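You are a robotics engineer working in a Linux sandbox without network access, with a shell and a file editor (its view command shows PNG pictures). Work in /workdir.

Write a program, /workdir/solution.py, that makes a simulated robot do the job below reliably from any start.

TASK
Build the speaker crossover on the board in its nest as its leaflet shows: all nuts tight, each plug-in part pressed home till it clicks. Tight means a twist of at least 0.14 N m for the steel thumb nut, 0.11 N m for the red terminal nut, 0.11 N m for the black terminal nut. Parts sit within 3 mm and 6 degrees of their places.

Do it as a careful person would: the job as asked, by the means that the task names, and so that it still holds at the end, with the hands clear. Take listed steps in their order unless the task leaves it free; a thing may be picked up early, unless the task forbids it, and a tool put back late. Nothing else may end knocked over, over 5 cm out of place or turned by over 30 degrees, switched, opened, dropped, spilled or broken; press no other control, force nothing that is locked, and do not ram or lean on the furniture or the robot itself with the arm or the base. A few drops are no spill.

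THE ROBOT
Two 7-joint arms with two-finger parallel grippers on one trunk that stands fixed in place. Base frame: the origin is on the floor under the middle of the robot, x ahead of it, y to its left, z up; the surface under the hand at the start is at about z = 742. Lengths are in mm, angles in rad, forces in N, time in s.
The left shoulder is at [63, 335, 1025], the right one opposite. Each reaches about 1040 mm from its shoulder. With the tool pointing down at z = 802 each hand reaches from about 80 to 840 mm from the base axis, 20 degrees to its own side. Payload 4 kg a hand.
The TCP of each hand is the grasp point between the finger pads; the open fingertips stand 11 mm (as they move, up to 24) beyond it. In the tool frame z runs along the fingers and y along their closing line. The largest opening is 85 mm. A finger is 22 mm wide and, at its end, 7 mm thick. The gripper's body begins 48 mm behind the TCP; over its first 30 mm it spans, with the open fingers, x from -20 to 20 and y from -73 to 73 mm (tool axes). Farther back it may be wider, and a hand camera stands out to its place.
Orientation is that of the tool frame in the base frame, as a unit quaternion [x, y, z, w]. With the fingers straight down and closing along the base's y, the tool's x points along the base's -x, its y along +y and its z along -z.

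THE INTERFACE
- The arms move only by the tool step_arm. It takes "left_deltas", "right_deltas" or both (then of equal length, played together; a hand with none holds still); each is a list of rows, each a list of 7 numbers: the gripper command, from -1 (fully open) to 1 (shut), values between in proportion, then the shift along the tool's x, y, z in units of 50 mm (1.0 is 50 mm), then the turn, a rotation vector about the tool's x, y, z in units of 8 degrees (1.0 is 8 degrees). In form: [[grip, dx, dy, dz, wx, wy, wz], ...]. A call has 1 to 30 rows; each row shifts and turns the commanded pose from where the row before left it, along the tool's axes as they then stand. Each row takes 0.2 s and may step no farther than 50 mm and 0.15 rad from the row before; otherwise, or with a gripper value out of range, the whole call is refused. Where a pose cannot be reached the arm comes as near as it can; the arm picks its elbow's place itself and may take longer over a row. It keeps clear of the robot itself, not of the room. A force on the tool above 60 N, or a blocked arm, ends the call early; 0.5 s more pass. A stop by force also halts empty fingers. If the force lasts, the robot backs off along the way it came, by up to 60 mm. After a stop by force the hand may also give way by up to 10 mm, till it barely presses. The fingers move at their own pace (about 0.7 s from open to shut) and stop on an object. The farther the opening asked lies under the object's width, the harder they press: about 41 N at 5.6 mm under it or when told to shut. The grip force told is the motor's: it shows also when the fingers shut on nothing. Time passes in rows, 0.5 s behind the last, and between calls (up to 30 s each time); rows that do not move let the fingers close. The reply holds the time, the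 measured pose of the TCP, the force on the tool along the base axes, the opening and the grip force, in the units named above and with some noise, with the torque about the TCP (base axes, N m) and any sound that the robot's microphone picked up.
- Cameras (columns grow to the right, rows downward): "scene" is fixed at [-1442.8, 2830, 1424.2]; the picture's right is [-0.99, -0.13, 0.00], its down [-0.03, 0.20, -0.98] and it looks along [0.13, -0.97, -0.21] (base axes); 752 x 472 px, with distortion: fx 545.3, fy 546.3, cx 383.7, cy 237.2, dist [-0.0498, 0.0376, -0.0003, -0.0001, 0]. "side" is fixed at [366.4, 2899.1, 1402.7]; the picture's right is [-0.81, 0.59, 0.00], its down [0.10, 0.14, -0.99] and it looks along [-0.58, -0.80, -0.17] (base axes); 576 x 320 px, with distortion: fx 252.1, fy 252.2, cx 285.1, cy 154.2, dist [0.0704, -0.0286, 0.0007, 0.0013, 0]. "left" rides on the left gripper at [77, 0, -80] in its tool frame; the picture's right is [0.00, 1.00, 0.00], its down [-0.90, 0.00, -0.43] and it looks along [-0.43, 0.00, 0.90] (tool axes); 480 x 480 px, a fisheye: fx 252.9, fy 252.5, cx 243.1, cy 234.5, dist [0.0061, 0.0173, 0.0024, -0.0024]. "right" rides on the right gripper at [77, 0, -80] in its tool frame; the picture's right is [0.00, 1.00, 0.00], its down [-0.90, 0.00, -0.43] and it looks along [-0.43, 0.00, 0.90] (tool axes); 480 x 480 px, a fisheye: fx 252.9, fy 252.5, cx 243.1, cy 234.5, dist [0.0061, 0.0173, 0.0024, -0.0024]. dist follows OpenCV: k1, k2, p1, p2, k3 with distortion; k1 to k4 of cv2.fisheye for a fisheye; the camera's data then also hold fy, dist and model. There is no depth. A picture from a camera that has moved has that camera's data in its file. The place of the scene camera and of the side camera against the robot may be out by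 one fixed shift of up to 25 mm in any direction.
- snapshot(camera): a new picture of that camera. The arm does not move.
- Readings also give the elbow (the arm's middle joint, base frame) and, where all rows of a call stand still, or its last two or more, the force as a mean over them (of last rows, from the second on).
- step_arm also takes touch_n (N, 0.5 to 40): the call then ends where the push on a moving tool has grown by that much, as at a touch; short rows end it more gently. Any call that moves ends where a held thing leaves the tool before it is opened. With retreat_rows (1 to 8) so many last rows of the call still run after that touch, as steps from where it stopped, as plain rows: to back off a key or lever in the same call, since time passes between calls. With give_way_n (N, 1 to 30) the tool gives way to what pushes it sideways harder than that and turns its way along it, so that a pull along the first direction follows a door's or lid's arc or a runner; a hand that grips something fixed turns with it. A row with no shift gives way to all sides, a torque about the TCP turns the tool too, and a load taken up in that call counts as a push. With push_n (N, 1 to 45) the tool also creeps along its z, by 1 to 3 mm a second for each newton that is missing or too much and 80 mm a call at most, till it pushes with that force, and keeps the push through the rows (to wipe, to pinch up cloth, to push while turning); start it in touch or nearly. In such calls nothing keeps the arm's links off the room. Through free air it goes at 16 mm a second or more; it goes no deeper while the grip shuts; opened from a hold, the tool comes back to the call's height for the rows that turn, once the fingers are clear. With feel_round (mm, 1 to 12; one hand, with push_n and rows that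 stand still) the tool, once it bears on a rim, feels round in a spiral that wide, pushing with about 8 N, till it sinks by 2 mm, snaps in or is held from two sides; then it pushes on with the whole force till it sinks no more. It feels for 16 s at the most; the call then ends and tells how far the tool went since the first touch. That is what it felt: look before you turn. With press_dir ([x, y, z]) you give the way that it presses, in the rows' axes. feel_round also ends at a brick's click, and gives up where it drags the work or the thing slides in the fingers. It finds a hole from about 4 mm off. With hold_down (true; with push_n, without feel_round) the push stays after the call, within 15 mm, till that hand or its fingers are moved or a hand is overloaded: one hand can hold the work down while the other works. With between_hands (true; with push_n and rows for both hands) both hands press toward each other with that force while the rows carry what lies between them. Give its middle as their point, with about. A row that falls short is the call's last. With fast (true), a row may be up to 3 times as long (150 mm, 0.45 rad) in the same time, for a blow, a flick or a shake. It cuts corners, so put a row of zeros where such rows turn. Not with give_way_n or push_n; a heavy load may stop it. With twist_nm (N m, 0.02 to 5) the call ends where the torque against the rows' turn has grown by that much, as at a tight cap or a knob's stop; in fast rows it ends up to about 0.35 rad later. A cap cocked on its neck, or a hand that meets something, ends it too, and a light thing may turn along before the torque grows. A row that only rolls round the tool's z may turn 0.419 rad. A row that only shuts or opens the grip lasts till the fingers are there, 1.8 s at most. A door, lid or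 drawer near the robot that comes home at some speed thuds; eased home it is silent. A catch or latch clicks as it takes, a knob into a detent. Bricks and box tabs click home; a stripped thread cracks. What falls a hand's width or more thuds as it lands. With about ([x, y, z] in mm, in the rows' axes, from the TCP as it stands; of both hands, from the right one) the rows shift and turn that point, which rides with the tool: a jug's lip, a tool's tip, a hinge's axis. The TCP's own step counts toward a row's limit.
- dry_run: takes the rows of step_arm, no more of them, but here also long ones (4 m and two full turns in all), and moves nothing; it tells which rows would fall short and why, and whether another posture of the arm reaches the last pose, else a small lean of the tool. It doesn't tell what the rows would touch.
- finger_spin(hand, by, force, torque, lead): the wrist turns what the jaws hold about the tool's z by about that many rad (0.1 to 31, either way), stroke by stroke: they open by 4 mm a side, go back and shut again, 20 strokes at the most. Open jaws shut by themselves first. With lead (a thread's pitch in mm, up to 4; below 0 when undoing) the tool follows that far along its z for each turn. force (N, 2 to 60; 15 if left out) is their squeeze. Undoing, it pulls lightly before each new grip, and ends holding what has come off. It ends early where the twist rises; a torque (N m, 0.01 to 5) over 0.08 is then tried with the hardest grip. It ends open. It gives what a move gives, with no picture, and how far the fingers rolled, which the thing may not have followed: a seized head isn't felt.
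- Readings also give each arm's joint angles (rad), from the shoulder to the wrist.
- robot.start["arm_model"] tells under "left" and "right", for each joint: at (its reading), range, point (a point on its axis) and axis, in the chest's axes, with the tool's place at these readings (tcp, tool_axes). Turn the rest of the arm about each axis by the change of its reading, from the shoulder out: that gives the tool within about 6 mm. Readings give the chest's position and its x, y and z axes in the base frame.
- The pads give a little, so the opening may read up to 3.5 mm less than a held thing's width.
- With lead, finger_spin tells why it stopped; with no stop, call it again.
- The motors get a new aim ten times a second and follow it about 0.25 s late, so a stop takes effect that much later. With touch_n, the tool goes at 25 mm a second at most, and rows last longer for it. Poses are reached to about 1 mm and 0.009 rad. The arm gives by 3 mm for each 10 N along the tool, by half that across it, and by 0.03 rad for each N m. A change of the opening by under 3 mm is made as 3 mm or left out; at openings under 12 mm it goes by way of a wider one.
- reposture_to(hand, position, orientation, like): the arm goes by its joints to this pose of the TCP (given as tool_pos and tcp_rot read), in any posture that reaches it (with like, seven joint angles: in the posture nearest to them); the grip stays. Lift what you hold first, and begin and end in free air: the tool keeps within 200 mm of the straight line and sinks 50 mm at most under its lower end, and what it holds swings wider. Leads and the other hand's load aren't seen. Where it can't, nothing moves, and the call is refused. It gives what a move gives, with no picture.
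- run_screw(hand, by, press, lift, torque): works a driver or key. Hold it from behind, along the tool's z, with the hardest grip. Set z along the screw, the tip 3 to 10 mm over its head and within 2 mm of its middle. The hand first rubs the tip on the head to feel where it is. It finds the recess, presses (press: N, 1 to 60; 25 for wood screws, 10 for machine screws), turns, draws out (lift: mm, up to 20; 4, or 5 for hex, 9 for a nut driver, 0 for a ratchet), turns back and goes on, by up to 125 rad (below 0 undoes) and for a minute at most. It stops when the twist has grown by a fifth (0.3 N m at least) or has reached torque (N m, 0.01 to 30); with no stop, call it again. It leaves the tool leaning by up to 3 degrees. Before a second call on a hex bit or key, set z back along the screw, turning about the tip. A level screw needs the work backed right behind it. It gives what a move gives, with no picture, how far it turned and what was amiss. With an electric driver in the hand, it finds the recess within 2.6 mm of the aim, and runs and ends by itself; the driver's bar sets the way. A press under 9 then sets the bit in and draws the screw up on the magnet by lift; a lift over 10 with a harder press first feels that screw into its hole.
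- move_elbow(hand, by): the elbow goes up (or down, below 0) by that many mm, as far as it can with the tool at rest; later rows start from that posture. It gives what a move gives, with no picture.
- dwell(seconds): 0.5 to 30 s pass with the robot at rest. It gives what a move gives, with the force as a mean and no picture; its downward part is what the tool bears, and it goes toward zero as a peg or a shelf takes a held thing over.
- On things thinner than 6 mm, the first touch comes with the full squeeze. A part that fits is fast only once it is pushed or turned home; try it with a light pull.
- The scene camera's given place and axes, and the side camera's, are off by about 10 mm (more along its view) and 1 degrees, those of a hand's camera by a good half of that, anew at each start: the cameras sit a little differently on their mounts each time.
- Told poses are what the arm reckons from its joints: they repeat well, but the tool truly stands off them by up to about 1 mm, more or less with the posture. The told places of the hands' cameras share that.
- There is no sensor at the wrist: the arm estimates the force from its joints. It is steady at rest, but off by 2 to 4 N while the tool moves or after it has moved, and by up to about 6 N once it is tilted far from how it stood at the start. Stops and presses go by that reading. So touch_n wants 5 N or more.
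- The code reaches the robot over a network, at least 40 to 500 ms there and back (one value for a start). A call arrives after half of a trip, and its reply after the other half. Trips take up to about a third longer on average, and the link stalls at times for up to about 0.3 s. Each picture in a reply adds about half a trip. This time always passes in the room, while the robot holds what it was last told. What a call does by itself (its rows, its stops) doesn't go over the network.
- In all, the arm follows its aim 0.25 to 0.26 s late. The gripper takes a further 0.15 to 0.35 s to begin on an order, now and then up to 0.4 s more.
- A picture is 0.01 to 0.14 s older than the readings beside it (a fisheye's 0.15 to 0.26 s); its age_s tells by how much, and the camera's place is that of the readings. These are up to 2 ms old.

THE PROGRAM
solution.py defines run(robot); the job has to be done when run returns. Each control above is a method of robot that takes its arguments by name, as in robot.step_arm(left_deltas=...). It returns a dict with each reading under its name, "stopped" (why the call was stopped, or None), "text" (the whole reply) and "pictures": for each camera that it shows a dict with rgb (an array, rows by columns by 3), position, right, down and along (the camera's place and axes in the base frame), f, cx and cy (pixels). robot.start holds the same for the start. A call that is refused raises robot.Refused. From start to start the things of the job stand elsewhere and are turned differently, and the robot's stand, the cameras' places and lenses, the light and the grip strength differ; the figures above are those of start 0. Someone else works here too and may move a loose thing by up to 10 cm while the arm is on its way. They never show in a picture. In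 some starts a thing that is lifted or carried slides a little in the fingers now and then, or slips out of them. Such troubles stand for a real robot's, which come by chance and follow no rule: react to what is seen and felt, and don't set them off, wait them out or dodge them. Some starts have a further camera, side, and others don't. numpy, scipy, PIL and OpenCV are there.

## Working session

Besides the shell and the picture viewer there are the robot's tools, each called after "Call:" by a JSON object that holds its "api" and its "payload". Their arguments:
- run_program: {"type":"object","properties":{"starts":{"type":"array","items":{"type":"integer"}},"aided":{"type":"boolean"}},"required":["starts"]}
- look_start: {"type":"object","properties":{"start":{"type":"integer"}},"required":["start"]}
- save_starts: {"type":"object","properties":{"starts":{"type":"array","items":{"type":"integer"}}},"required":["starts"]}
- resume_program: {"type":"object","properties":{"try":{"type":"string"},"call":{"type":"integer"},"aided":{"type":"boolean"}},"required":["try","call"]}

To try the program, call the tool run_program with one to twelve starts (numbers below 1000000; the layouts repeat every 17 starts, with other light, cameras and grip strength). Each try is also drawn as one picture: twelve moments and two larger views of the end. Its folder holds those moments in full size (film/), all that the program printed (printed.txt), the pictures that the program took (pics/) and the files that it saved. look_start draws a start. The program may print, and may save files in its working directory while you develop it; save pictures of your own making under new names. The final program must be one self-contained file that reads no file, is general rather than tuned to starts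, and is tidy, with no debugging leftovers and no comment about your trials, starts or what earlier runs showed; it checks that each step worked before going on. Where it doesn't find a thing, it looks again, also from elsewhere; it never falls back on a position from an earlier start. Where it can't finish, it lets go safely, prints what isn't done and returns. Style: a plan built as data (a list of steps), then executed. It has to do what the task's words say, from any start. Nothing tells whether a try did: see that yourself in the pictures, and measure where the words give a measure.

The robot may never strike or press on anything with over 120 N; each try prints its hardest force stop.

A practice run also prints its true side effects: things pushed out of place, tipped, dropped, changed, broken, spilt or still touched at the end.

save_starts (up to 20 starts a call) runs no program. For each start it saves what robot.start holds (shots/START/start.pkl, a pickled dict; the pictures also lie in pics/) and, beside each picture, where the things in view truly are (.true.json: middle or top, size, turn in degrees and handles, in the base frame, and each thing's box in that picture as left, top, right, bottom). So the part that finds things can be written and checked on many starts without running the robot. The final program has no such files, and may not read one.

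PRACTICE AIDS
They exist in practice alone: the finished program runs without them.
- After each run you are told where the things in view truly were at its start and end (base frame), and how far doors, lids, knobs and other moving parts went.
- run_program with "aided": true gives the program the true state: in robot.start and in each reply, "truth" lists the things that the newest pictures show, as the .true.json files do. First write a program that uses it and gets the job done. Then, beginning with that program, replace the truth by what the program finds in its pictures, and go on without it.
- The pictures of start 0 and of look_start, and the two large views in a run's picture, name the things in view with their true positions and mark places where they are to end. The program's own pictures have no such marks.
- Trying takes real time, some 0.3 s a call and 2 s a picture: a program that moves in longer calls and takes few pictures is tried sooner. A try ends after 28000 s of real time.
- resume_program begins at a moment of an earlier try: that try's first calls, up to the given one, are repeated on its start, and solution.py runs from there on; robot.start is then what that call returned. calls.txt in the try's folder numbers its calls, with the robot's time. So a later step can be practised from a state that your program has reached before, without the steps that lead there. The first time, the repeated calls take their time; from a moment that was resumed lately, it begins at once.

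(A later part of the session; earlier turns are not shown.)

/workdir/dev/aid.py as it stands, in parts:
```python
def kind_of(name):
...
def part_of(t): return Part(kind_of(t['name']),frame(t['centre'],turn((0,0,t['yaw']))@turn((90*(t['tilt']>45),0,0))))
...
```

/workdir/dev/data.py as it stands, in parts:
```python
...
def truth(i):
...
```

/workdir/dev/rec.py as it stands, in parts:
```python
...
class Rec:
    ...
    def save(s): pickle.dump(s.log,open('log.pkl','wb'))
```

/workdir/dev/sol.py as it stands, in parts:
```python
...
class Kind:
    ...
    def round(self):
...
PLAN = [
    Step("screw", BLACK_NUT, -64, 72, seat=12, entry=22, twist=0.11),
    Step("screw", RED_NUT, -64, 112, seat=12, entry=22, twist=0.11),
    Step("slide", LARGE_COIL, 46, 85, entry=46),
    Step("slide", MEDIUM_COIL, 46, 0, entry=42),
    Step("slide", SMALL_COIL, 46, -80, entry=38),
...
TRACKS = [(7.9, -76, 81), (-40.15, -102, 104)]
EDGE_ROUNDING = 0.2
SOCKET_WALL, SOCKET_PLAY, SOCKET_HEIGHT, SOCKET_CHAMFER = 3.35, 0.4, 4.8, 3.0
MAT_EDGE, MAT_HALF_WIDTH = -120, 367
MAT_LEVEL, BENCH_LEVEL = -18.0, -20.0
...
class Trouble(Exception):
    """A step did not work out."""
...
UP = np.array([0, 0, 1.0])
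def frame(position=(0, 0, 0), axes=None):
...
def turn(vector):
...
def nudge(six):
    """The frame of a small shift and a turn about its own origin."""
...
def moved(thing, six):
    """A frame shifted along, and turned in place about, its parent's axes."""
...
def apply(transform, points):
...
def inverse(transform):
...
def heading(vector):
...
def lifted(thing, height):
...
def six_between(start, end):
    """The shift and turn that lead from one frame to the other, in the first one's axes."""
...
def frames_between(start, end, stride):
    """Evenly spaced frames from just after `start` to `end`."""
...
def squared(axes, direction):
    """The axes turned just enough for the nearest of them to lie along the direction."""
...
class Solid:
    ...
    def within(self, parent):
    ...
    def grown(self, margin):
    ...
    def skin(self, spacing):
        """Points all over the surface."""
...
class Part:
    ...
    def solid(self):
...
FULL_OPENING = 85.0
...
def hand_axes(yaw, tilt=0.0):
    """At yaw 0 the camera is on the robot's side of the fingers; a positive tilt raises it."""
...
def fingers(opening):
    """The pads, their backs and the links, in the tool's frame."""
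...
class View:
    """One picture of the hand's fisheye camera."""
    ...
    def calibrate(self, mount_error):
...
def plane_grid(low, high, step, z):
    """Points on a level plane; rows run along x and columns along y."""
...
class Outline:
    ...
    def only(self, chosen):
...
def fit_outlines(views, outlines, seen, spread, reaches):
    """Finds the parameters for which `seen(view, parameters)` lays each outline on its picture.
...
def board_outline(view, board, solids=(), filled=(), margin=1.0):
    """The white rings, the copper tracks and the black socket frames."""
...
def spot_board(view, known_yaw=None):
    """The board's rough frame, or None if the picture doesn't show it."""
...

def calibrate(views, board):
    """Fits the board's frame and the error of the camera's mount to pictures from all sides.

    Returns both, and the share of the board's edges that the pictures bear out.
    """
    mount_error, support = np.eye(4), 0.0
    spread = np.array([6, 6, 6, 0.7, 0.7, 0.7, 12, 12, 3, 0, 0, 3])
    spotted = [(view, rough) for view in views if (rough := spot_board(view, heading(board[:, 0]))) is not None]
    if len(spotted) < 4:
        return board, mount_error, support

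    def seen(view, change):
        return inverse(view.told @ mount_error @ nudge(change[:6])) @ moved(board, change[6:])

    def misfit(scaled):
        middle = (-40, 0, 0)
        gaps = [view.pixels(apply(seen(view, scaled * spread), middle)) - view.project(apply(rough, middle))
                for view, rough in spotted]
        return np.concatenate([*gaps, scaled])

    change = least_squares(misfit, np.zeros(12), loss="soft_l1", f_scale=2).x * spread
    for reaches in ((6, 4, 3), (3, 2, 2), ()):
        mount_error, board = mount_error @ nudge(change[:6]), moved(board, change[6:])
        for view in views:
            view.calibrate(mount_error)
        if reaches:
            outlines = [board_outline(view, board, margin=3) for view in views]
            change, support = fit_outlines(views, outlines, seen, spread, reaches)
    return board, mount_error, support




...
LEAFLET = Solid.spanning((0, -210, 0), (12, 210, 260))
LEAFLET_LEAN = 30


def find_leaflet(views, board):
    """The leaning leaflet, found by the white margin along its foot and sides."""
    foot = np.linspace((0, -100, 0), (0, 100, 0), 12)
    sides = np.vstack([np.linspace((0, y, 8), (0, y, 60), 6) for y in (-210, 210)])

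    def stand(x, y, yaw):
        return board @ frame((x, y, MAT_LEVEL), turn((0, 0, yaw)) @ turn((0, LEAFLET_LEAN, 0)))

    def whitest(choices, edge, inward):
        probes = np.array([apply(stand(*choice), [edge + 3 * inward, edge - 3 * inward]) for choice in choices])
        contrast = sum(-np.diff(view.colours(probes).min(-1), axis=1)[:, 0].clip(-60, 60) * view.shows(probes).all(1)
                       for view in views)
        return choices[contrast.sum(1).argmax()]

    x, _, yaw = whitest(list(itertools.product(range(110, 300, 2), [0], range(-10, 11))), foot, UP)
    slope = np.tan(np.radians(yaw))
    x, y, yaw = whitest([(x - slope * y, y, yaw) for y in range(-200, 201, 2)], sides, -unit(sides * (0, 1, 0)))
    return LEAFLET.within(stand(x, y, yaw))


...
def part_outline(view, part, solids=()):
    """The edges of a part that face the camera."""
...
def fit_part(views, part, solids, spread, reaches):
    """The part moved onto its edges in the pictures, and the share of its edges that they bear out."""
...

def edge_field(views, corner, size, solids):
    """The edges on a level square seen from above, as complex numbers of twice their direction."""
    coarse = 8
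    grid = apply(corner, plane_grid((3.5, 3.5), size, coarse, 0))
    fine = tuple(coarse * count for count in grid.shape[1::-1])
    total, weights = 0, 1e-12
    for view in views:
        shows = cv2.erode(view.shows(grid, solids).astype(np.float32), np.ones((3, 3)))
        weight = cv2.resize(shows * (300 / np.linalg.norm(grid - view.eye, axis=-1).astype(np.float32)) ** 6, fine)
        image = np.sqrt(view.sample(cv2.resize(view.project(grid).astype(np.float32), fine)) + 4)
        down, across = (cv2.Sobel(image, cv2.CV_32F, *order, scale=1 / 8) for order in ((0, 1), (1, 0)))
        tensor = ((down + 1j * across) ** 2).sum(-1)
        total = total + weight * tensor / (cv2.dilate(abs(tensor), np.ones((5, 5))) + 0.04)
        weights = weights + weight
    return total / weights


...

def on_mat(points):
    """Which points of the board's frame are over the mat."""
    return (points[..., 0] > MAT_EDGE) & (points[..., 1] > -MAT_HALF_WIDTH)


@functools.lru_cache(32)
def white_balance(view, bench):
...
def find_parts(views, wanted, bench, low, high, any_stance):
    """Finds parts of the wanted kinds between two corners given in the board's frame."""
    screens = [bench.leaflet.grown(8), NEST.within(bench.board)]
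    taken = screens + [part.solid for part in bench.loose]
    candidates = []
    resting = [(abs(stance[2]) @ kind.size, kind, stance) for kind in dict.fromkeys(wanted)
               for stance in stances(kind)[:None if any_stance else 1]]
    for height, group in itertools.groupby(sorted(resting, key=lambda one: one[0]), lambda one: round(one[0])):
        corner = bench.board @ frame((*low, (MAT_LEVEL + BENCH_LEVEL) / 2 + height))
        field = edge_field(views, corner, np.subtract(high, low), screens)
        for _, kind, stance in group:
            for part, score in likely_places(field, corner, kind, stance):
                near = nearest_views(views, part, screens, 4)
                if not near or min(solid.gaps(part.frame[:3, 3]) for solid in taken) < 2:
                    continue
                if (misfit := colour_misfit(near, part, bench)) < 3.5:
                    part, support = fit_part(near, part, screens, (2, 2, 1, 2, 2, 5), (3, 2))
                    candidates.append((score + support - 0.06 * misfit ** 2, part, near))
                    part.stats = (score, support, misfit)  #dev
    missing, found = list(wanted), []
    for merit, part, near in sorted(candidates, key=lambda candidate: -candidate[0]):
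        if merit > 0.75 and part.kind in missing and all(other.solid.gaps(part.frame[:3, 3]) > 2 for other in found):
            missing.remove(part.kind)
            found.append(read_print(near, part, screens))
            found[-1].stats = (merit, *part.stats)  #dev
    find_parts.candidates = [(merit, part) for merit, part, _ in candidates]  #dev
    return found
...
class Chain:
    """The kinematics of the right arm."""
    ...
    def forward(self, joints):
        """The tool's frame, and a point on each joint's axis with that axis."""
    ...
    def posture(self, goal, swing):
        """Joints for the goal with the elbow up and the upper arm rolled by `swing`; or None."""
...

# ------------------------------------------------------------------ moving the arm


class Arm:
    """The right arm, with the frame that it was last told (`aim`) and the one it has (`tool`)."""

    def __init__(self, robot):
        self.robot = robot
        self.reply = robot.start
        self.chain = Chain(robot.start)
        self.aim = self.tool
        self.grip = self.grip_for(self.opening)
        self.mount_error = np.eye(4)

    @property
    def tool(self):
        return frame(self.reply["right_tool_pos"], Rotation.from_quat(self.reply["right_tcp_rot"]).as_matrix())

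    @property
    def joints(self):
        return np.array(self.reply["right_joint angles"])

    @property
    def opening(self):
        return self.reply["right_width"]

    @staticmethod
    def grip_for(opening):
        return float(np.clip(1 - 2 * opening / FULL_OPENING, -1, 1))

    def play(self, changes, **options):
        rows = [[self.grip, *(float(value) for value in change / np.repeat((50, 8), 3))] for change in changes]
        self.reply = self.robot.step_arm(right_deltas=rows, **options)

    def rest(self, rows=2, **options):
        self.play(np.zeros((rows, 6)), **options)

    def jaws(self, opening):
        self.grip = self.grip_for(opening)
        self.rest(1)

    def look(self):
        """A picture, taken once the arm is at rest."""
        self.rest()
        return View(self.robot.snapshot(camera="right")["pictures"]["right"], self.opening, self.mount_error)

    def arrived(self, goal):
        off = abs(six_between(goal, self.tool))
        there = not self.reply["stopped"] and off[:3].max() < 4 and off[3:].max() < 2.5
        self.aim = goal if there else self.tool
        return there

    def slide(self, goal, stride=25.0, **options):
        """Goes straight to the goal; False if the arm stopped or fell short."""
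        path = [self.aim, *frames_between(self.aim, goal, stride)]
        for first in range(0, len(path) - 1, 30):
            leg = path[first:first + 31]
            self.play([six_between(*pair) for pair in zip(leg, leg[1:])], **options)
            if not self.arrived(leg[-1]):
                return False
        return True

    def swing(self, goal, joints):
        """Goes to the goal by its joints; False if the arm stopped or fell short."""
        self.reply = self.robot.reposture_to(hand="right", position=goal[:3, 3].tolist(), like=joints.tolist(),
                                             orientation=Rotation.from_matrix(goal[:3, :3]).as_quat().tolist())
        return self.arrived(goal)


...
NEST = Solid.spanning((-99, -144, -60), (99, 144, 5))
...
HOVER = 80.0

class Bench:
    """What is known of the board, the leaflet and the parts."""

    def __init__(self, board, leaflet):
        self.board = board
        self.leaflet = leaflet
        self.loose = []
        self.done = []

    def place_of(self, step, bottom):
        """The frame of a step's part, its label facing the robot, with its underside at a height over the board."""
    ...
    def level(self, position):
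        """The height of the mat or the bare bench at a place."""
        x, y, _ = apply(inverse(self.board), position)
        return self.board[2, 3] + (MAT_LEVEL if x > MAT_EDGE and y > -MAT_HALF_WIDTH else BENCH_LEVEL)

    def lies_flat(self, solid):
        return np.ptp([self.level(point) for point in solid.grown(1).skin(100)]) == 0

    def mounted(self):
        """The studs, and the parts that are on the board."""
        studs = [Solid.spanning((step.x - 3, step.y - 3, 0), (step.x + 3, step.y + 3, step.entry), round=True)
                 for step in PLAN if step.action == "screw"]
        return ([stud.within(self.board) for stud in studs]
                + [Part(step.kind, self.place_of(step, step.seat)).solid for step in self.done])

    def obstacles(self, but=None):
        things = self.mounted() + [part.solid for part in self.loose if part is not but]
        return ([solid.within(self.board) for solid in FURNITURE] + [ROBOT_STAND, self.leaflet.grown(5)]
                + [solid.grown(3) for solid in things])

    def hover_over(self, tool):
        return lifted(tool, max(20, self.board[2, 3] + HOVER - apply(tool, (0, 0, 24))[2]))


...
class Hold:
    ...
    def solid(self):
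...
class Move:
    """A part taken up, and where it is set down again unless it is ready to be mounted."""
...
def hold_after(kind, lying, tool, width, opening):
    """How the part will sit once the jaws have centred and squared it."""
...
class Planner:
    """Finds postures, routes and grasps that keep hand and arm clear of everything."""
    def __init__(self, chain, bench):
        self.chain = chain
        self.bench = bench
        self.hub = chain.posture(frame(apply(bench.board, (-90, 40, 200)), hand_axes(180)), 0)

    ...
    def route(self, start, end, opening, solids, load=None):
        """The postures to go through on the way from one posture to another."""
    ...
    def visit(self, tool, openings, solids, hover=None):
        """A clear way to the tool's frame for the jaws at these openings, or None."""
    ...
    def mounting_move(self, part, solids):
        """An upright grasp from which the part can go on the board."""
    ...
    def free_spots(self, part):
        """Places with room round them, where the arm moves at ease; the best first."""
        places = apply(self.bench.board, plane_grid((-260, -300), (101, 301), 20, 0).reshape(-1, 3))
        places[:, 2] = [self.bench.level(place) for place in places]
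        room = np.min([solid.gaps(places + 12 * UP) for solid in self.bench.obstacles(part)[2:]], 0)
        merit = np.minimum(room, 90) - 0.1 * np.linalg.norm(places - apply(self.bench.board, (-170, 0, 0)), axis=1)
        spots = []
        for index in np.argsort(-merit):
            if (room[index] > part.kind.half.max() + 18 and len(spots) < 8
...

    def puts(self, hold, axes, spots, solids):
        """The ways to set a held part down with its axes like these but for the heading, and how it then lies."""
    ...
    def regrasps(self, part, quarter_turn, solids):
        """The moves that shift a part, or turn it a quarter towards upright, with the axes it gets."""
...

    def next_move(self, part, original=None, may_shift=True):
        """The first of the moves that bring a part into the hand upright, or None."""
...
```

```bash
cd /workdir && python3 - <<'E'
s=open('src/30_parts.py').read()
s=s.replace('''def edge_field(''','''def fit_resting(views, part, bench, solids, reaches):
    """The same for a part that lies on the bench: level, unless it lies across the mat's edge."""
    if not bench.lies_flat(part.solid):
        return fit_part(views, part, solids, (3, 3, 0.5, 2, 2, 5), reaches)
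    axes = squared(part.frame[:3, :3], UP)
    height = bench.level(part.frame[:3, 3]) + abs(axes[2]) @ part.kind.half
    return fit_part(views, Part(part.kind, frame((*part.frame[:2, 3], height), axes)), solids, (3, 3, 0.1, 0, 0, 5), reaches)


def edge_field(''')
s=s.replace("part, support = fit_part(near, part, screens, (2, 2, 1, 2, 2, 5), (3, 2))","part, support = fit_resting(near, part, bench, screens, (3, 2))")
a=s.index('def on_mat'); b=s.index('@functools.lru_cache(32)')
onmat=s[a:b]; s=s[:a]+s[b:]
s=s.replace('''LEAFLET_LEAN = 30


''','''

def leaflet_frame(board, x, y, yaw):
    return board @ frame((x, y, MAT_LEVEL), turn((0, 0, yaw)) @ turn((0, 30, 0)))


''').replace('''    def stand(x, y, yaw):
        return board @ frame((x, y, MAT_LEVEL), turn((0, 0, yaw)) @ turn((0, LEAFLET_LEAN, 0)))

''','').replace("apply(stand(*choice), [","apply(leaflet_frame(board, *choice), [").replace("LEAFLET.within(stand(x, y, yaw))","LEAFLET.within(leaflet_frame(board, x, y, yaw))")
open('src/30_parts.py','w').write(s)

s=open('src/55_bench.py').read()
s=s.replace("class Bench:",onmat+"class Bench:")
s=s.replace('''        x, y, _ = apply(inverse(self.board), position)
        return self.board[2, 3] + (MAT_LEVEL if x > MAT_EDGE and y > -MAT_HALF_WIDTH else BENCH_LEVEL)
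''','''        return self.board[2, 3] + np.where(on_mat(apply(inverse(self.board), position)), MAT_LEVEL, BENCH_LEVEL)
''').replace("np.ptp([self.level(point) for point in solid.grown(1).skin(100)]) == 0","np.ptp(self.level(solid.grown(1).skin(15))) == 0")
s=s.replace('''    def __init__(self, board, leaflet):
        self.board = board
        self.leaflet = leaflet
''','''    def __init__(self, board):
        self.board = board
        self.leaflet = LEAFLET.grown(np.array([0, 150, 0])).within(leaflet_frame(board, 150, 0, 0))
''')
s=s.replace("def obstacles(self, but=None):","def obstacles(self, but=None, margin=3):").replace("[solid.grown(3) for solid in things]","[solid.grown(margin) for solid in things]")
s=s.replace("places[:, 2] = [self.bench.level(place) for place in places]","places[:, 2] = self.bench.level(places)")
s=s.replace("plane_grid((-260, -300), (101, 301), 20, 0)","plane_grid((-240, -300), (101, 301), 20, 0)")
s=s.replace("merit = np.minimum(room, 90) - 0.1 * np.linalg.norm(places - apply(self.bench.board, (-170, 0, 0)), axis=1)",
 "reach = np.linalg.norm((places - self.chain.shoulder)[:, :2], axis=1)\n        merit = np.minimum(room, 80) - 0.3 * abs(reach - 480) - 0.08 * np.linalg.norm(places - part.frame[:3, 3], axis=1)")
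a=s.index("    def next_move(")
s=s[:a]+'''    def first_move(self, part, original, shifts):
        """The first of the moves that bring a part into the hand upright, with so many shifts at most."""
        solids = self.bench.obstacles(original)
        if move := self.mounting_move(part, solids):
            return move
        for quarter_turn in [1] * (part.turns_to_go > 0) + [0] * (shifts > 0):
            spots = self.free_spots(original)
            for move, axes in itertools.islice(self.regrasps(part, quarter_turn, solids), 4):
                for put, after in itertools.islice(self.puts(move.hold, axes, spots, solids), 12):
                    if self.first_move(after, original, shifts - 1 + quarter_turn):
                        return Move(move.hold, move.take, put)
        return None

    def next_move(self, part):
        return self.first_move(part, part, 0) or self.first_move(part, part, 1) or self.first_move(part, part, 2)

    def vantage(self, point, yaw, tilt, distance, opening):
        """A place from which the camera looks at a point, from that side if it can; or None."""
        solids = self.bench.obstacles()
        for side in (0, 180, 90, -90):
            axes = hand_axes(yaw + side, tilt)
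            tool = frame(point - axes @ (40, 0, distance), axes)
            if visit := self.visit(tool, (opening,), solids, hover=tool):
                return visit
        return None
'''
s=s.replace("        self.hub = chain.posture(frame(apply(bench.board, (-90, 40, 200)), hand_axes(180)), 0)","        self.hub = chain.posture(frame(apply(bench.board, (-90, 40, 200)), hand_axes(180)), 0)")
open('src/55_bench.py','w').write(s)

s=open('src/50_arm.py').read()
a=s.index("class Arm:")
s=s[:a]+'''class Arm:
    """The right arm. Its moves tell whether they got to their goal."""

    def __init__(self, robot):
        self.robot = robot
        self.reply = robot.start
        self.chain = Chain(robot.start)
        self.grip = self.grip_for(self.opening)
        self.mount_error = np.eye(4)
        self.sounds = []

    @property
    def tool(self):
        return frame(self.reply["right_tool_pos"], Rotation.from_quat(self.reply["right_tcp_rot"]).as_matrix())

    @property
    def joints(self):
        return np.array(self.reply["right_joint angles"])

    @property
    def opening(self):
        return self.reply["right_width"]

    @property
    def stopped(self):
        return self.reply["stopped"] or ""

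    @staticmethod
    def grip_for(opening):
        return float(np.clip(1 - 2 * opening / FULL_OPENING, -1, 1))

    def call(self, control, **arguments):
        self.reply = getattr(self.robot, control)(**arguments)
        if self.reply.get("heard"):
            self.sounds.append(self.reply["heard"])

    def play(self, changes, **options):
        rows = [[self.grip, *(float(value) for value in change / np.repeat((50, 8), 3))] for change in changes]
        self.call("step_arm", right_deltas=rows, **options)

    def rest(self, rows=2, **options):
        self.play(np.zeros((rows, 6)), **options)

    def jaws(self, opening):
        self.grip = self.grip_for(opening)
        self.rest(1)

    def look(self):
        """A picture, taken once the arm is at rest."""
        self.rest()
        return View(self.robot.snapshot(camera="right")["pictures"]["right"], self.opening, self.mount_error)

    def is_at(self, goal, slack):
        return abs(six_between(goal, self.tool)).max() < slack

    def slide(self, goal, stride=25.0, **options):
        """Goes straight to the goal."""
        for _ in range(3):
            path = [self.tool, *frames_between(self.tool, goal, stride)]
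            changes = [six_between(*pair) for pair in zip(path, path[1:])]
            for first in range(0, len(changes), 30):
                self.play(changes[first:first + 30], **options)
                if self.stopped:
                    return False
            if self.is_at(goal, 2):
                return True
        return False

    def swing(self, joints, splits=2):
        """Goes to a posture by its joints; where the robot finds no way, by halves and then by rows."""
        goal = self.chain.forward(joints)[0]
        try:
            self.call("reposture_to", hand="right", position=goal[:3, 3].tolist(), like=joints.tolist(),
                      orientation=Rotation.from_matrix(goal[:3, :3]).as_quat().tolist())
        except self.robot.Refused:
            note('refused', splits, self.joints.round(2), joints.round(2))  #dev
            if not splits:
                return all(self.slide(self.chain.forward(between)[0])
                           for between in np.linspace(self.joints, joints, 4)[1:])
            return self.swing((self.joints + joints) / 2, splits - 1) and self.swing(joints, splits - 1)
        return not self.stopped and self.is_at(goal, 5)

    def spin(self, angle, torque):
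        """Screws what is between the jaws clockwise; tells how far they rolled, and whether it got tight."""
        self.call("finger_spin", hand="right", by=angle, force=20, torque=torque, lead=THREAD_PITCH)
        self.grip = self.grip_for(self.opening)
        return self.reply.get("fingers rolled", 0), "twist" in self.stopped

    def park_other_arm(self):
        """Takes the left hand out of the way."""
        axes = Rotation.from_quat(self.reply["left_tcp_rot"]).as_matrix()
        way = (np.array(LEFT_PARK) - self.reply["left_tool_pos"]) @ axes
        count = int(np.linalg.norm(way) / 40) + 1
        self.call("step_arm", left_deltas=[[-1, *(way / count / 50).tolist(), 0, 0, 0]] * count)
'''
s=s.replace("# ------------------------------------------------------------------ moving the arm\n","# ------------------------------------------------------------------ moving the arm\n\nLEFT_PARK = (300, 500, 1100)\n")
open('src/50_arm.py','w').write(s)
s=open('src/10_head.py').read()
s=s.replace("EDGE_ROUNDING = 0.2\n","EDGE_ROUNDING = 0.2\nTHREAD_PITCH = 1.0\n")
open('src/10_head.py','w').write(s)
E
cat > src/70_job.py <<'E'


# ------------------------------------------------------------------ doing the job

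# Where the hand goes to look for the board: the TCP in the base frame.
LOOKOUTS = [(560, -450, 980), (480, -300, 1020), (480, -600, 1020), (620, -450, 1050)]
# Pictures to take: the point looked at in the board's frame, and the hand's yaw, tilt and distance.
BOARD_TOUR = [((0, 0), yaw, tilt, 115) for yaw, tilt in
              ((0, -25), (90, 20), (90, -20), (270, 20), (270, -20), (180, 30), (180, 0))]
BENCH_TOUR = [((x, y), 180, 8, 185) for x, ys in ((160, (270, -20, -290)), (-30, (-290, -20, 270)), (-200, (270, -20, -290)))
              for y in ys]
BENCH_CORNERS = np.array([(-375, -463), (400, 420)])


class Builder:
    """Carries out the steps of the plan and checks each of them."""

    def __init__(self, robot):
        self.arm = Arm(robot)
        self.bench = None
        self.planner = None
        self.hold = None

    # ---- getting about

    def must(self, worked):
        """Gives up the attempt if a move was stopped or the held part is gone."""
        if self.hold and self.arm.opening < self.hold.width - 4:
            kind, self.hold = self.hold.kind, None
            raise Trouble(f"the {kind.name} slipped out")
        if not worked:
            raise Trouble(f"the arm did not get there ({self.arm.stopped})")

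    def rise(self):
        """Takes the hand straight up to where it is clear of the parts."""
        hover = self.bench.hover_over(self.arm.tool)
        if hover[2, 3] > self.arm.tool[2, 3] + 2:
            self.must(self.arm.slide(hover, 15))

    def travel(self, visit):
        load = self.hold and self.hold.solid
        stops = self.planner.route(self.arm.joints, visit.joints, self.arm.opening, self.bench.obstacles(), load)
        for joints in [*stops, visit.joints]:
            self.must(self.arm.swing(joints))

    # ---- looking

    def tour(self, stops):
        """Takes a picture at each stop that the hand can get to."""
        self.arm.jaws(FULL_OPENING)
        views = []
        for point, yaw, tilt, distance in stops:
            if visit := self.planner.vantage(apply(self.bench.board, (*point, 0)), yaw, tilt, distance, FULL_OPENING):
                self.travel(visit)
                views.append(self.arm.look())
        return views

    def find_board(self):
        for place in LOOKOUTS:
            self.must(self.arm.slide(frame(place, hand_axes(0, -10)), 40))
            if (board := spot_board(self.arm.look())) is not None:
                return board
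        raise Trouble("the board is not to be seen")

    def get_ready(self):
        """Finds the board, the leaflet and the parts."""
        self.arm.park_other_arm()
        self.bench = Bench(self.find_board())
        self.planner = Planner(self.arm.chain, self.bench)
        close, wide = self.tour(BOARD_TOUR), self.tour(BENCH_TOUR)
        self.bench.board, self.arm.mount_error, support = calibrate(close, wide, self.bench.board)
        note('board', self.bench.board[:3, 3], heading(self.bench.board[:, 0]), support)  #dev
        if support < 0.6:
            raise Trouble("the board is not as the leaflet shows it")
        self.bench.leaflet = find_leaflet(wide, self.bench.board)
        self.bench.loose = find_parts(wide, self.bench.unaccounted(), self.bench, *BENCH_CORNERS, any_stance=False)
        for part in self.bench.loose: note('found', part)  #dev

    def search(self, kind, place):
        """Looks for a part: round the place where it was last, then all over the bench from two sides."""
        tours = []
        if place is not None:
            middle = apply(inverse(self.bench.board), place)[:2]
            point = np.clip(middle, (-200, -320), (170, 280))
            tours.append(([(point, yaw, 8, 150) for yaw in (180, 90)], np.clip([middle - 170, middle + 170], *BENCH_CORNERS)))
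        tours += [([(point, yaw + side, tilt, distance) for point, yaw, tilt, distance in BENCH_TOUR], BENCH_CORNERS)
                  for side in (0, 90)]
        for stops, corners in tours:
            found = find_parts(self.tour(stops), self.bench.unaccounted(), self.bench, *corners, any_stance=True)
            for part in found: note('found', part)  #dev
            self.bench.loose += found
            if any(part.kind is kind for part in found):
                return
        raise Trouble(f"the {kind.name} is not to be found")

    def see_again(self, part, reaches):
        """Updates a loose part's frame from a new picture; False if the picture doesn't show it there."""
        view = self.arm.look()
        others = [other.solid for other in self.bench.loose if other is not part] + [NEST.within(self.bench.board)]
        seen, support = fit_resting([view], part, self.bench, others, reaches)
        note('see', seen, round(support, 2), six_between(part.frame, seen.frame), truth=seen)  #dev
        if support > 0.5:
            part.frame = seen.frame
        return support > 0.5

    def see_hold(self, view):
        """Finds from a picture how the part now sits between the fingers."""
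        held = Part(self.hold.kind, view.tool @ self.hold.frame)
        change, support = fit_outlines([view], [part_outline(view, held)],
                                       lambda view, six: inverse(view.camera) @ view.tool @ moved(self.hold.frame, six),
                                       (2, 0.3, 2, 0, 2, 0), (8, 4, 2))
        note('hold', change, round(support, 2), truth=Part(held.kind, view.tool @ moved(self.hold.frame, change)))  #dev
        if support > 0.5:
            self.hold.frame = moved(self.hold.frame, change)

    def see_board(self, view, step):
        """The board's frame as a picture shows it round a step's place."""
        board = self.bench.board
        solids = self.bench.mounted() + ([self.hold.solid.within(view.tool)] if self.hold else [])
        outline = board_outline(view, board, [solid.grown(1) for solid in solids], self.bench.done)
        outline = outline.only(np.hypot(*(outline.points[:, :2] - (step.x, step.y)).T) < 100)
        place = frame((step.x, step.y, 0))
        change, support = fit_outlines([view], [outline],
                                       lambda view, six: inverse(view.camera) @ board @ place @ nudge(six) @ inverse(place),
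                                       (1, 1, 0.5, 0, 0, 0.3), (4, 2, 2))
        note('local', change, round(support, 2), len(outline.points))  #dev
        return board @ place @ nudge(change * (support > 0.5)) @ inverse(place)

    # ---- handling parts

    def take(self, part, move, sure):
        """Grasps a part and lifts it; False if it is not where the move expects it."""
        arm, planned = self.arm, part.frame
        arm.jaws(move.hold.opening)
        self.travel(move.take)

        def grasp_now():
            change = part.frame @ inverse(planned)
            twist = 0 if part.kind.round and not part.turns_to_go else heading(change[:, 0])
            return moved(frame(part.frame[:3, 3]), np.r_[0, 0, 0, 0, 0, twist]) @ frame(-planned[:3, 3]) @ move.take.tool

        if not self.see_again(part, (7, 4, 2)) and not sure:
            raise Lost(part)
        if abs(six_between(move.take.tool, grasp_now())).max() > 7:
            return False
        self.must(arm.slide(lifted(grasp_now(), 45), 20))
        if not arm.slide(lifted(grasp_now(), 7), 5, touch_n=12) or not (self.see_again(part, (8, 4, 2)) or sure):
            raise Lost(part)
        arm.slide(grasp_now(), 2, touch_n=8)
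        arm.jaws(0)
        if not -3.6 < arm.opening - move.hold.width < 1.2:
            arm.jaws(move.hold.opening)
            raise Lost(part)
        self.hold = hold_after(part.kind, part.frame, arm.tool, move.hold.width, move.hold.opening)
        self.bench.loose.remove(part)
        self.rise()
        return True

    def put(self, visit, lying):
        """Sets the held part down so that it lies like this."""
        arm = self.arm
        self.travel(visit)
        self.must(arm.slide(lifted(visit.tool, 22), 20))
        self.see_hold(arm.look())
        tool = lying @ inverse(self.hold.frame)
        self.must(arm.slide(lifted(tool, 5), 6))
        arm.slide(lifted(tool, -1.5), 1, touch_n=6)
        self.must(True)
        part = Part(self.hold.kind, arm.tool @ self.hold.frame)
        self.release(self.hold.opening)
        self.bench.loose.append(part)
        self.see_again(part, (6, 3, 2))
        self.rise()
        return part

    def release(self, opening):
        self.hold = None
        self.arm.jaws(opening)

    def fetch(self, kind):
        """Gets a part of the kind into the hand, upright; by way of a free spot if need be."""
        part, sure = None, False
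        for _ in range(12):
            if part is None and not (choices := [one for one in self.bench.loose if one.kind is kind]):
                self.search(kind, self.last_place)
                sure = True
                continue
            part = part or choices[0]
            self.last_place = part.frame[:3, 3]
            if not (move := self.planner.next_move(part)):
                raise Trouble(f"the {kind.name} is out of reach")
            note('move', part, move.hold.width, move.take.joints, move.put and move.put.joints)  #dev
            try:
                if self.take(part, move, sure):
                    if not move.put:
                        return
                    part, sure = self.put(move.put, move.put.tool @ move.hold.frame), False
            except Lost:
                note('lost')  #dev
                self.bench.loose.remove(part)
                part = None
                self.rise()
        raise Trouble(f"the {kind.name} could not be taken")

    def line_up(self, step):
        """Holds the part just over its stud or socket; returns the tool's frame with the part home."""
        arm, hold = self.arm, self.hold
        solids = self.bench.obstacles(margin=0.5)

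        def home(board, spin):
            place = board @ inverse(self.bench.board) @ self.bench.place_of(step, step.seat)
            if step.kind.round:
                held = hand_axes(spin) @ hold.frame[:3, :3]
                place[:3, :3] = squared(held, UP)
            else:
                place = place @ nudge((0, 0, 0, 0, 0, spin))
            return place @ inverse(hold.frame)

        for spin in (180, 150, 210, 90, 270) if step.kind.round else (self.flip, 180):
            if visit := self.planner.visit(home(self.bench.board, spin), (hold.width + 8,), solids):
                break
        else:
            raise Trouble(f"there is no room for the hand at the {step.kind.name}'s place")
        self.travel(visit)
        tool, drop = visit.tool, step.entry - step.seat
        for height in (16, 6):
            self.must(arm.slide(lifted(tool, drop + height), 12))
            view = arm.look()
            self.see_hold(view)
            tool = home(self.see_board(view, step), spin)
        tool = moved(tool, self.offset)  #dev
        self.must(arm.slide(lifted(tool, drop + 2), 1))
        note('lined up', six_between(lifted(tool, drop + 2), arm.tool))  #dev
        return tool

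    flip = 0  #dev
    offset = np.zeros(6)  #dev
    last_place = None


class Lost(Trouble):
    """A loose part is not where it was seen."""
E
python3 - <<'E'
s=open('/workdir/src/55_bench.py').read()
s=s.replace("        return lifted(tool, max(20, self.board[2, 3] + HOVER - apply(tool, (0, 0, 24))[2]))","        return lifted(tool, max(0, self.board[2, 3] + HOVER - apply(tool, (0, 0, 24))[2]))")
s=s.replace("    def mounted(self):",'''    def unaccounted(self):
        """The kinds of the parts that are neither on the board nor known to lie somewhere."""
        kinds = [step.kind for step in PLAN if step not in self.done]
        for part in self.loose:
            kinds.remove(part.kind)
        return kinds

    def mounted(self):''')
open('/workdir/src/55_bench.py','w').write(s)
s=open('/workdir/src/20_view.py').read()
s=s.replace("def calibrate(views, board):","def calibrate(close, wide, board):").replace("for view in views if (rough","for view in close if (rough")
s=s.replace('''    for reaches in ((6, 4, 3), (3, 2, 2), ()):
        mount_error, board = mount_error @ nudge(change[:6]), moved(board, change[6:])
        for view in views:
''','''    for views, reaches in ((close, (6, 4, 3)), (close + wide, (3, 2, 2)), ((), ())):
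        mount_error, board = mount_error @ nudge(change[:6]), moved(board, change[6:])
        for view in close + wide:
''')
open('/workdir/src/20_view.py','w').write(s)
E
cat > dev/hooks.py <<'E'
import sys,os; sys.path.insert(0,'/workdir/dev')
from rec import Rec
np.set_printoptions(precision=2,suppress=True,linewidth=200)
exec(open('/workdir/dev/aid.py').read())
REC=None
Part.__repr__=lambda p: f"<{p.kind.name} {p.frame[:3,3].round(1)} top={p.frame[:3,2].round(2)} x={heading(p.frame[:,0]):.0f} {np.array(getattr(p,'stats',[]))}>"
def note(*a,truth=None):
    if REC is None: return
    if truth is not None:
        T=[part_of(t) for t in REC.log[-1][2].get('truth',[]) if kind_of(t['name']) is truth.kind]
        if T:
            r=min(T,key=lambda r:np.linalg.norm(r.frame[:3,3]-truth.frame[:3,3])); a=(*a,'ERR',(truth.frame[:3,3]-r.frame[:3,3]).round(1))
    REC.note(*[round(float(x),2) if isinstance(x,(float,np.floating)) else x for x in a])
E
cat > dev/build.sh <<'E'
#!/bin/bash
# build.sh [tail.py]: dev/sol.py = src + hooks; solution.py = that + an experiment's tail.  build.sh final: src without #dev lines
cd /workdir; cat src/*.py dev/hooks.py > dev/sol.py
if [ "$1" = final ]; then cat src/*.py | grep -v '#dev$' > solution.py; else cat dev/sol.py $1 > solution.py; fi; python3 -m py_compile solution.py
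E
cat > dev/x_mech5.py <<'E'
def run(robot):
    global REC
    k=int(os.getcwd().split('start')[-1])%17
    robot=REC=Rec(robot); b=Builder(robot); arm=b.arm
    def report(step):
        v=arm.look(); p=Part(step.kind,b.bench.place_of(step,step.seat)); note('result',truth=p)
    def ring(step,off=(0,0,0,0,0,0),spin=False):
        b.offset=np.array(off,float); b.fetch(step.kind); tool=b.line_up(step); H=lambda: round(arm.tool[2,3]-tool[2,3],1)
        arm.slide(lifted(tool,-3),1,touch_n=6); note('touch at',H(),off)
        if H()>step.entry-step.seat-2:
            arm.rest(5,push_n=10,feel_round=4); note('felt',H(),six_between(tool,arm.tool))
            arm.slide(lifted(arm.tool,-3-H()),1,touch_n=6); note('touch at',H())
        if spin:
            for _ in range(4):
                if arm.spin(25,0.2)[1]: break
            arm.spin(1,0.2); b.hold=None
        else: b.release(b.hold.width+8)
        b.bench.done.append(step); report(step); b.rise(); report(step)
    def plug(step,off=(0,0,0,0,0,0),flip=0,feel=False):
        b.offset=np.array(off,float); b.flip=flip; b.fetch(step.kind); tool=b.line_up(step); H=lambda: round(arm.tool[2,3]-tool[2,3],1)
        arm.slide(lifted(tool,-3),1,touch_n=6); note('touch at',H(),off,flip); arm.sounds=[]
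        if feel and H()>3: arm.rest(5,push_n=15,feel_round=4); note('felt',H(),six_between(tool,arm.tool))
        for f in (15,25,35,45):
            arm.rest(6,push_n=f); note('pressed',f,H())
            if arm.sounds: break
        b.release(b.hold.width+8); arm.rest(3); note('free',H()); arm.play([np.array([0,0,-5,0,0,0.])]); note('5 up',H())
        b.bench.done.append(step); report(step); b.rise(); report(step)
    try:
        b.get_ready()
        X=lambda x=0,y=0,w=0:(x,y,0,0,0,w)
        if k in (0,12): ring(PLAN[0],spin=True); ring(PLAN[1],spin=True)
        if k in (1,13): ring(PLAN[2],X(1.5)); ring(PLAN[5],X(0,1.2)); ring(PLAN[8],X(1.2)); plug(PLAN[14])
        if k in (2,14): ring(PLAN[3],X(2.5)); ring(PLAN[6],X(2)); ring(PLAN[9],X(0,2)); plug(PLAN[13])
        if k in (3,15): ring(PLAN[4]); ring(PLAN[7]); ring(PLAN[10]); ring(PLAN[0],X(1)); plug(PLAN[11])
        if k in (4,16): plug(PLAN[15]); plug(PLAN[16]); plug(PLAN[17])
        if k==5: plug(PLAN[11],flip=180); plug(PLAN[12],X(1.2)); plug(PLAN[18])
        if k==6: plug(PLAN[11],X(0,1.2)); plug(PLAN[12],X(2,0),feel=True); plug(PLAN[19],X(0,0,5))
        if k==7: plug(PLAN[17],X(1.2,1.2)); plug(PLAN[18],X(0,2.2),feel=True); plug(PLAN[15],X(3,3),feel=True)
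        if k==8: plug(PLAN[14]); plug(PLAN[13]); plug(PLAN[16])
        if k==9: plug(PLAN[18]); plug(PLAN[19]); plug(PLAN[17])
        if k==10: ring(PLAN[2]); ring(PLAN[3]); ring(PLAN[4]); ring(PLAN[5]); ring(PLAN[6]); ring(PLAN[7])
        if k==11: plug(PLAN[11]); plug(PLAN[12]); plug(PLAN[15])
    except Exception as e:
        import traceback; note(traceback.format_exc()); print('trouble',repr(e)[:200])
    finally: robot.save()
E
dev/build.sh dev/x_mech5.py && cat > tmp/t1.py <<'E'
import sys; sys.path.insert(0,'/workdir/dev')
from data import *
log=pickle.load(open('/workdir/runs/010_start255/log.pkl','rb'))
ch=Chain(log[0][2])
for B in ((570,-435,760),(620,-485,760),(570,-485,760)):
  bench=Bench(frame(B)); pl=Planner(ch,bench); q=None
  for point,yaw,tilt,d in BOARD_TOUR+BENCH_TOUR:
    v=pl.vantage(apply(bench.board,(*point,0)),yaw,tilt,d,85)
    print(point,yaw,tilt,v and (round(heading(-v.tool[:3,0]))%360,v.joints, q is not None and len(pl.route(q,v.joints,85,bench.obstacles()))))
    if v: q=v.joints
E
python3 tmp/t1.py
```

```text
(0, 0) 0 -25 (0, array([-0.28,  0.45,  0.  ,  2.01, -0.42,  0.29, -2.48]), False)
(0, 0) 90 20 (90, array([ 0.15,  0.71,  0.  ,  1.55,  0.42,  0.98, -1.97]), 0)
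(0, 0) 90 -20 (90, array([-0.4 ,  0.74,  0.  ,  1.38, -0.35,  1.19, -1.02]), 0)
(0, 0) 270 20 (270, array([-0.52,  0.84,  0.  ,  1.26, -0.32,  1.23,  2.22]), 0)
(0, 0) 270 -20 (270, array([0.  , 0.66, 0.  , 1.55, 0.42, 0.98, 1.32]), 0)
(0, 0) 180 30 (180, array([-0.38,  0.44,  0.  ,  2.37, -2.27,  0.25,  2.62]), 0)
(0, 0) 180 0 (180, array([-0.22,  0.58,  0.  ,  1.64,  0.  ,  0.92,  0.22]), 0)
(160, 270) 180 8 (180, array([ 0.28,  0.74,  0.  ,  1.12,  0.04,  1.14, -0.3 ]), 0)
(160, -20) 180 8 (180, array([-0.22,  0.72,  0.  ,  1.17, -0.03,  1.12,  0.23]), 0)
(160, -290) 180 8 (180, array([-0.62,  1.09,  0.  ,  0.4 , -0.08,  1.54,  0.61]), 0)
(-30, -290) 180 8 (180, array([-0.82,  0.64,  0.  ,  1.32, -0.11,  1.09,  0.87]), 0)
(-30, -20) 180 8 (180, array([-0.33,  0.32,  0.  ,  1.85, -0.06,  0.83,  0.37]), 0)
(-30, 270) 180 8 (180, array([ 0.41,  0.35,  0.  ,  1.81,  0.07,  0.85, -0.46]), 0)
(-200, 270) 180 8 (180, array([ 0.68,  0.04,  0.  ,  2.22,  0.13,  0.77, -0.77]), 0)
(-200, -20) 180 8 (180, array([-0.56, -0.01,  0.  ,  2.28, -0.11,  0.76,  0.64]), 0)
(-200, -290) 180 8 (180, array([-1.1 ,  0.43,  0.  ,  1.69, -0.15,  0.97,  1.18]), 0)
(0, 0) 0 -25 (0, array([-0.36,  0.55,  0.  ,  1.8 , -0.39,  0.41, -2.46]), False)
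(0, 0) 90 20 (90, array([ 0.05,  0.79,  0.  ,  1.37,  0.41,  1.04, -1.84]), 0)
(0, 0) 90 -20 (90, array([-0.44,  0.89,  0.  ,  1.06, -0.32,  1.35, -1.03]), 0)
(0, 0) 270 20 (270, array([-0.54,  1.01,  0.  ,  0.89, -0.3 ,  1.43,  2.19]), 0)
(0, 0) 270 -20 (270, array([-0.09,  0.76,  0.  ,  1.33,  0.4 ,  1.05,  1.46]), 0)
(0, 0) 180 30 (180, array([-0.46,  0.52,  0.  ,  2.16, -1.65,  0.23,  2.06]), 0)
(0, 0) 180 0 (180, array([-0.29,  0.71,  0.  ,  1.4 , -0.  ,  1.03,  0.29]), 0)
(160, 270) 180 8 (180, array([ 0.18,  0.84,  0.  ,  0.92,  0.03,  1.24, -0.19]), 0)
(160, -20) 180 8 (180, array([-0.28,  0.88,  0.  ,  0.84, -0.04,  1.28,  0.29]), 0)
(160, -290) 180 8 None
(-30, -290) 180 8 (180, array([-0.81,  0.82,  0.  ,  0.98, -0.11,  1.25,  0.84]), 0)
(-30, -20) 180 8 (180, array([-0.4 ,  0.46,  0.  ,  1.64, -0.07,  0.91,  0.43]), 0)
(-30, 270) 180 8 (180, array([ 0.26,  0.42,  0.  ,  1.71,  0.05,  0.88, -0.29]), 0)
(-200, 270) 180 8 (180, array([ 0.42,  0.08,  0.  ,  2.18,  0.08,  0.76, -0.48]), 0)
(-200, -20) 180 8 (180, array([-0.61,  0.15,  0.  ,  2.1 , -0.11,  0.78,  0.69]), 0)
(-200, -290) 180 8 (180, array([-1.06,  0.57,  0.  ,  1.44, -0.14,  1.06,  1.12]), 0)
(0, 0) 0 -25 (0, array([-0.4 ,  0.47,  0.  ,  1.95, -0.51,  0.35, -2.29]), False)
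(0, 0) 90 20 (90, array([ 0.05,  0.7 ,  0.  ,  1.57,  0.44,  0.94, -1.89]), 0)
(0, 0) 90 -20 (90, array([-0.48,  0.79,  0.  ,  1.28, -0.33,  1.26, -0.96]), 0)
(0, 0) 270 20 (270, array([-0.59,  0.9 ,  0.  ,  1.13, -0.3 ,  1.32,  2.26]), 0)
(0, 0) 270 -20 (270, array([-0.1 ,  0.66,  0.  ,  1.54,  0.43,  0.95,  1.41]), 0)
(0, 0) 180 30 (180, array([-0.54,  0.47,  0.  ,  2.3 , -1.89,  0.27,  2.37]), 0)
(0, 0) 180 0 (180, array([-0.32,  0.61,  0.  ,  1.59,  0.  ,  0.94,  0.32]), 0)
(160, 270) 180 8 (180, array([ 0.2 ,  0.71,  0.  ,  1.18,  0.03,  1.11, -0.21]), 0)
(160, -20) 180 8 (180, array([-0.3 ,  0.75,  0.  ,  1.11, -0.05,  1.15,  0.32]), 0)
(160, -290) 180 8 None
(-30, -290) 180 8 (180, array([-0.88,  0.73,  0.  ,  1.15, -0.12,  1.18,  0.92]), 0)
(-30, -20) 180 8 (180, array([-0.44,  0.36,  0.  ,  1.8 , -0.08,  0.86,  0.49]), 0)
(-30, 270) 180 8 (180, array([ 0.3 ,  0.32,  0.  ,  1.86,  0.06,  0.83, -0.33]), 0)
(-200, 270) 180 8 (180, array([ 0.51, -0.02,  0.  ,  2.29,  0.1 ,  0.76, -0.58]), 0)
(-200, -20) 180 8 (180, array([-0.72,  0.06,  0.  ,  2.2 , -0.13,  0.78,  0.81]), 0)
(-200, -290) 180 8 (180, array([-1.15,  0.52,  0.  ,  1.53, -0.15,  1.04,  1.22]), 0)
```

```bash
cd /workdir && python3 - <<'E'
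s=open('src/55_bench.py').read()
s=s.replace('''        for side in (0, 180, 90, -90):
            axes = hand_axes(yaw + side, tilt)
''','''        for side, lean in itertools.product((0, 180, 90, -90), (0, 15, -15)):
            axes = hand_axes(yaw + side, tilt + lean)
''')
open('src/55_bench.py','w').write(s)
s=open('src/70_job.py').read()
s=s.replace("(180, 30), (180, 0)","(180, 20), (180, -5)")
open('src/70_job.py','w').write(s)
E
dev/build.sh dev/x_mech5.py; python3 tmp/t1.py | grep -c None
```

```text
0
```

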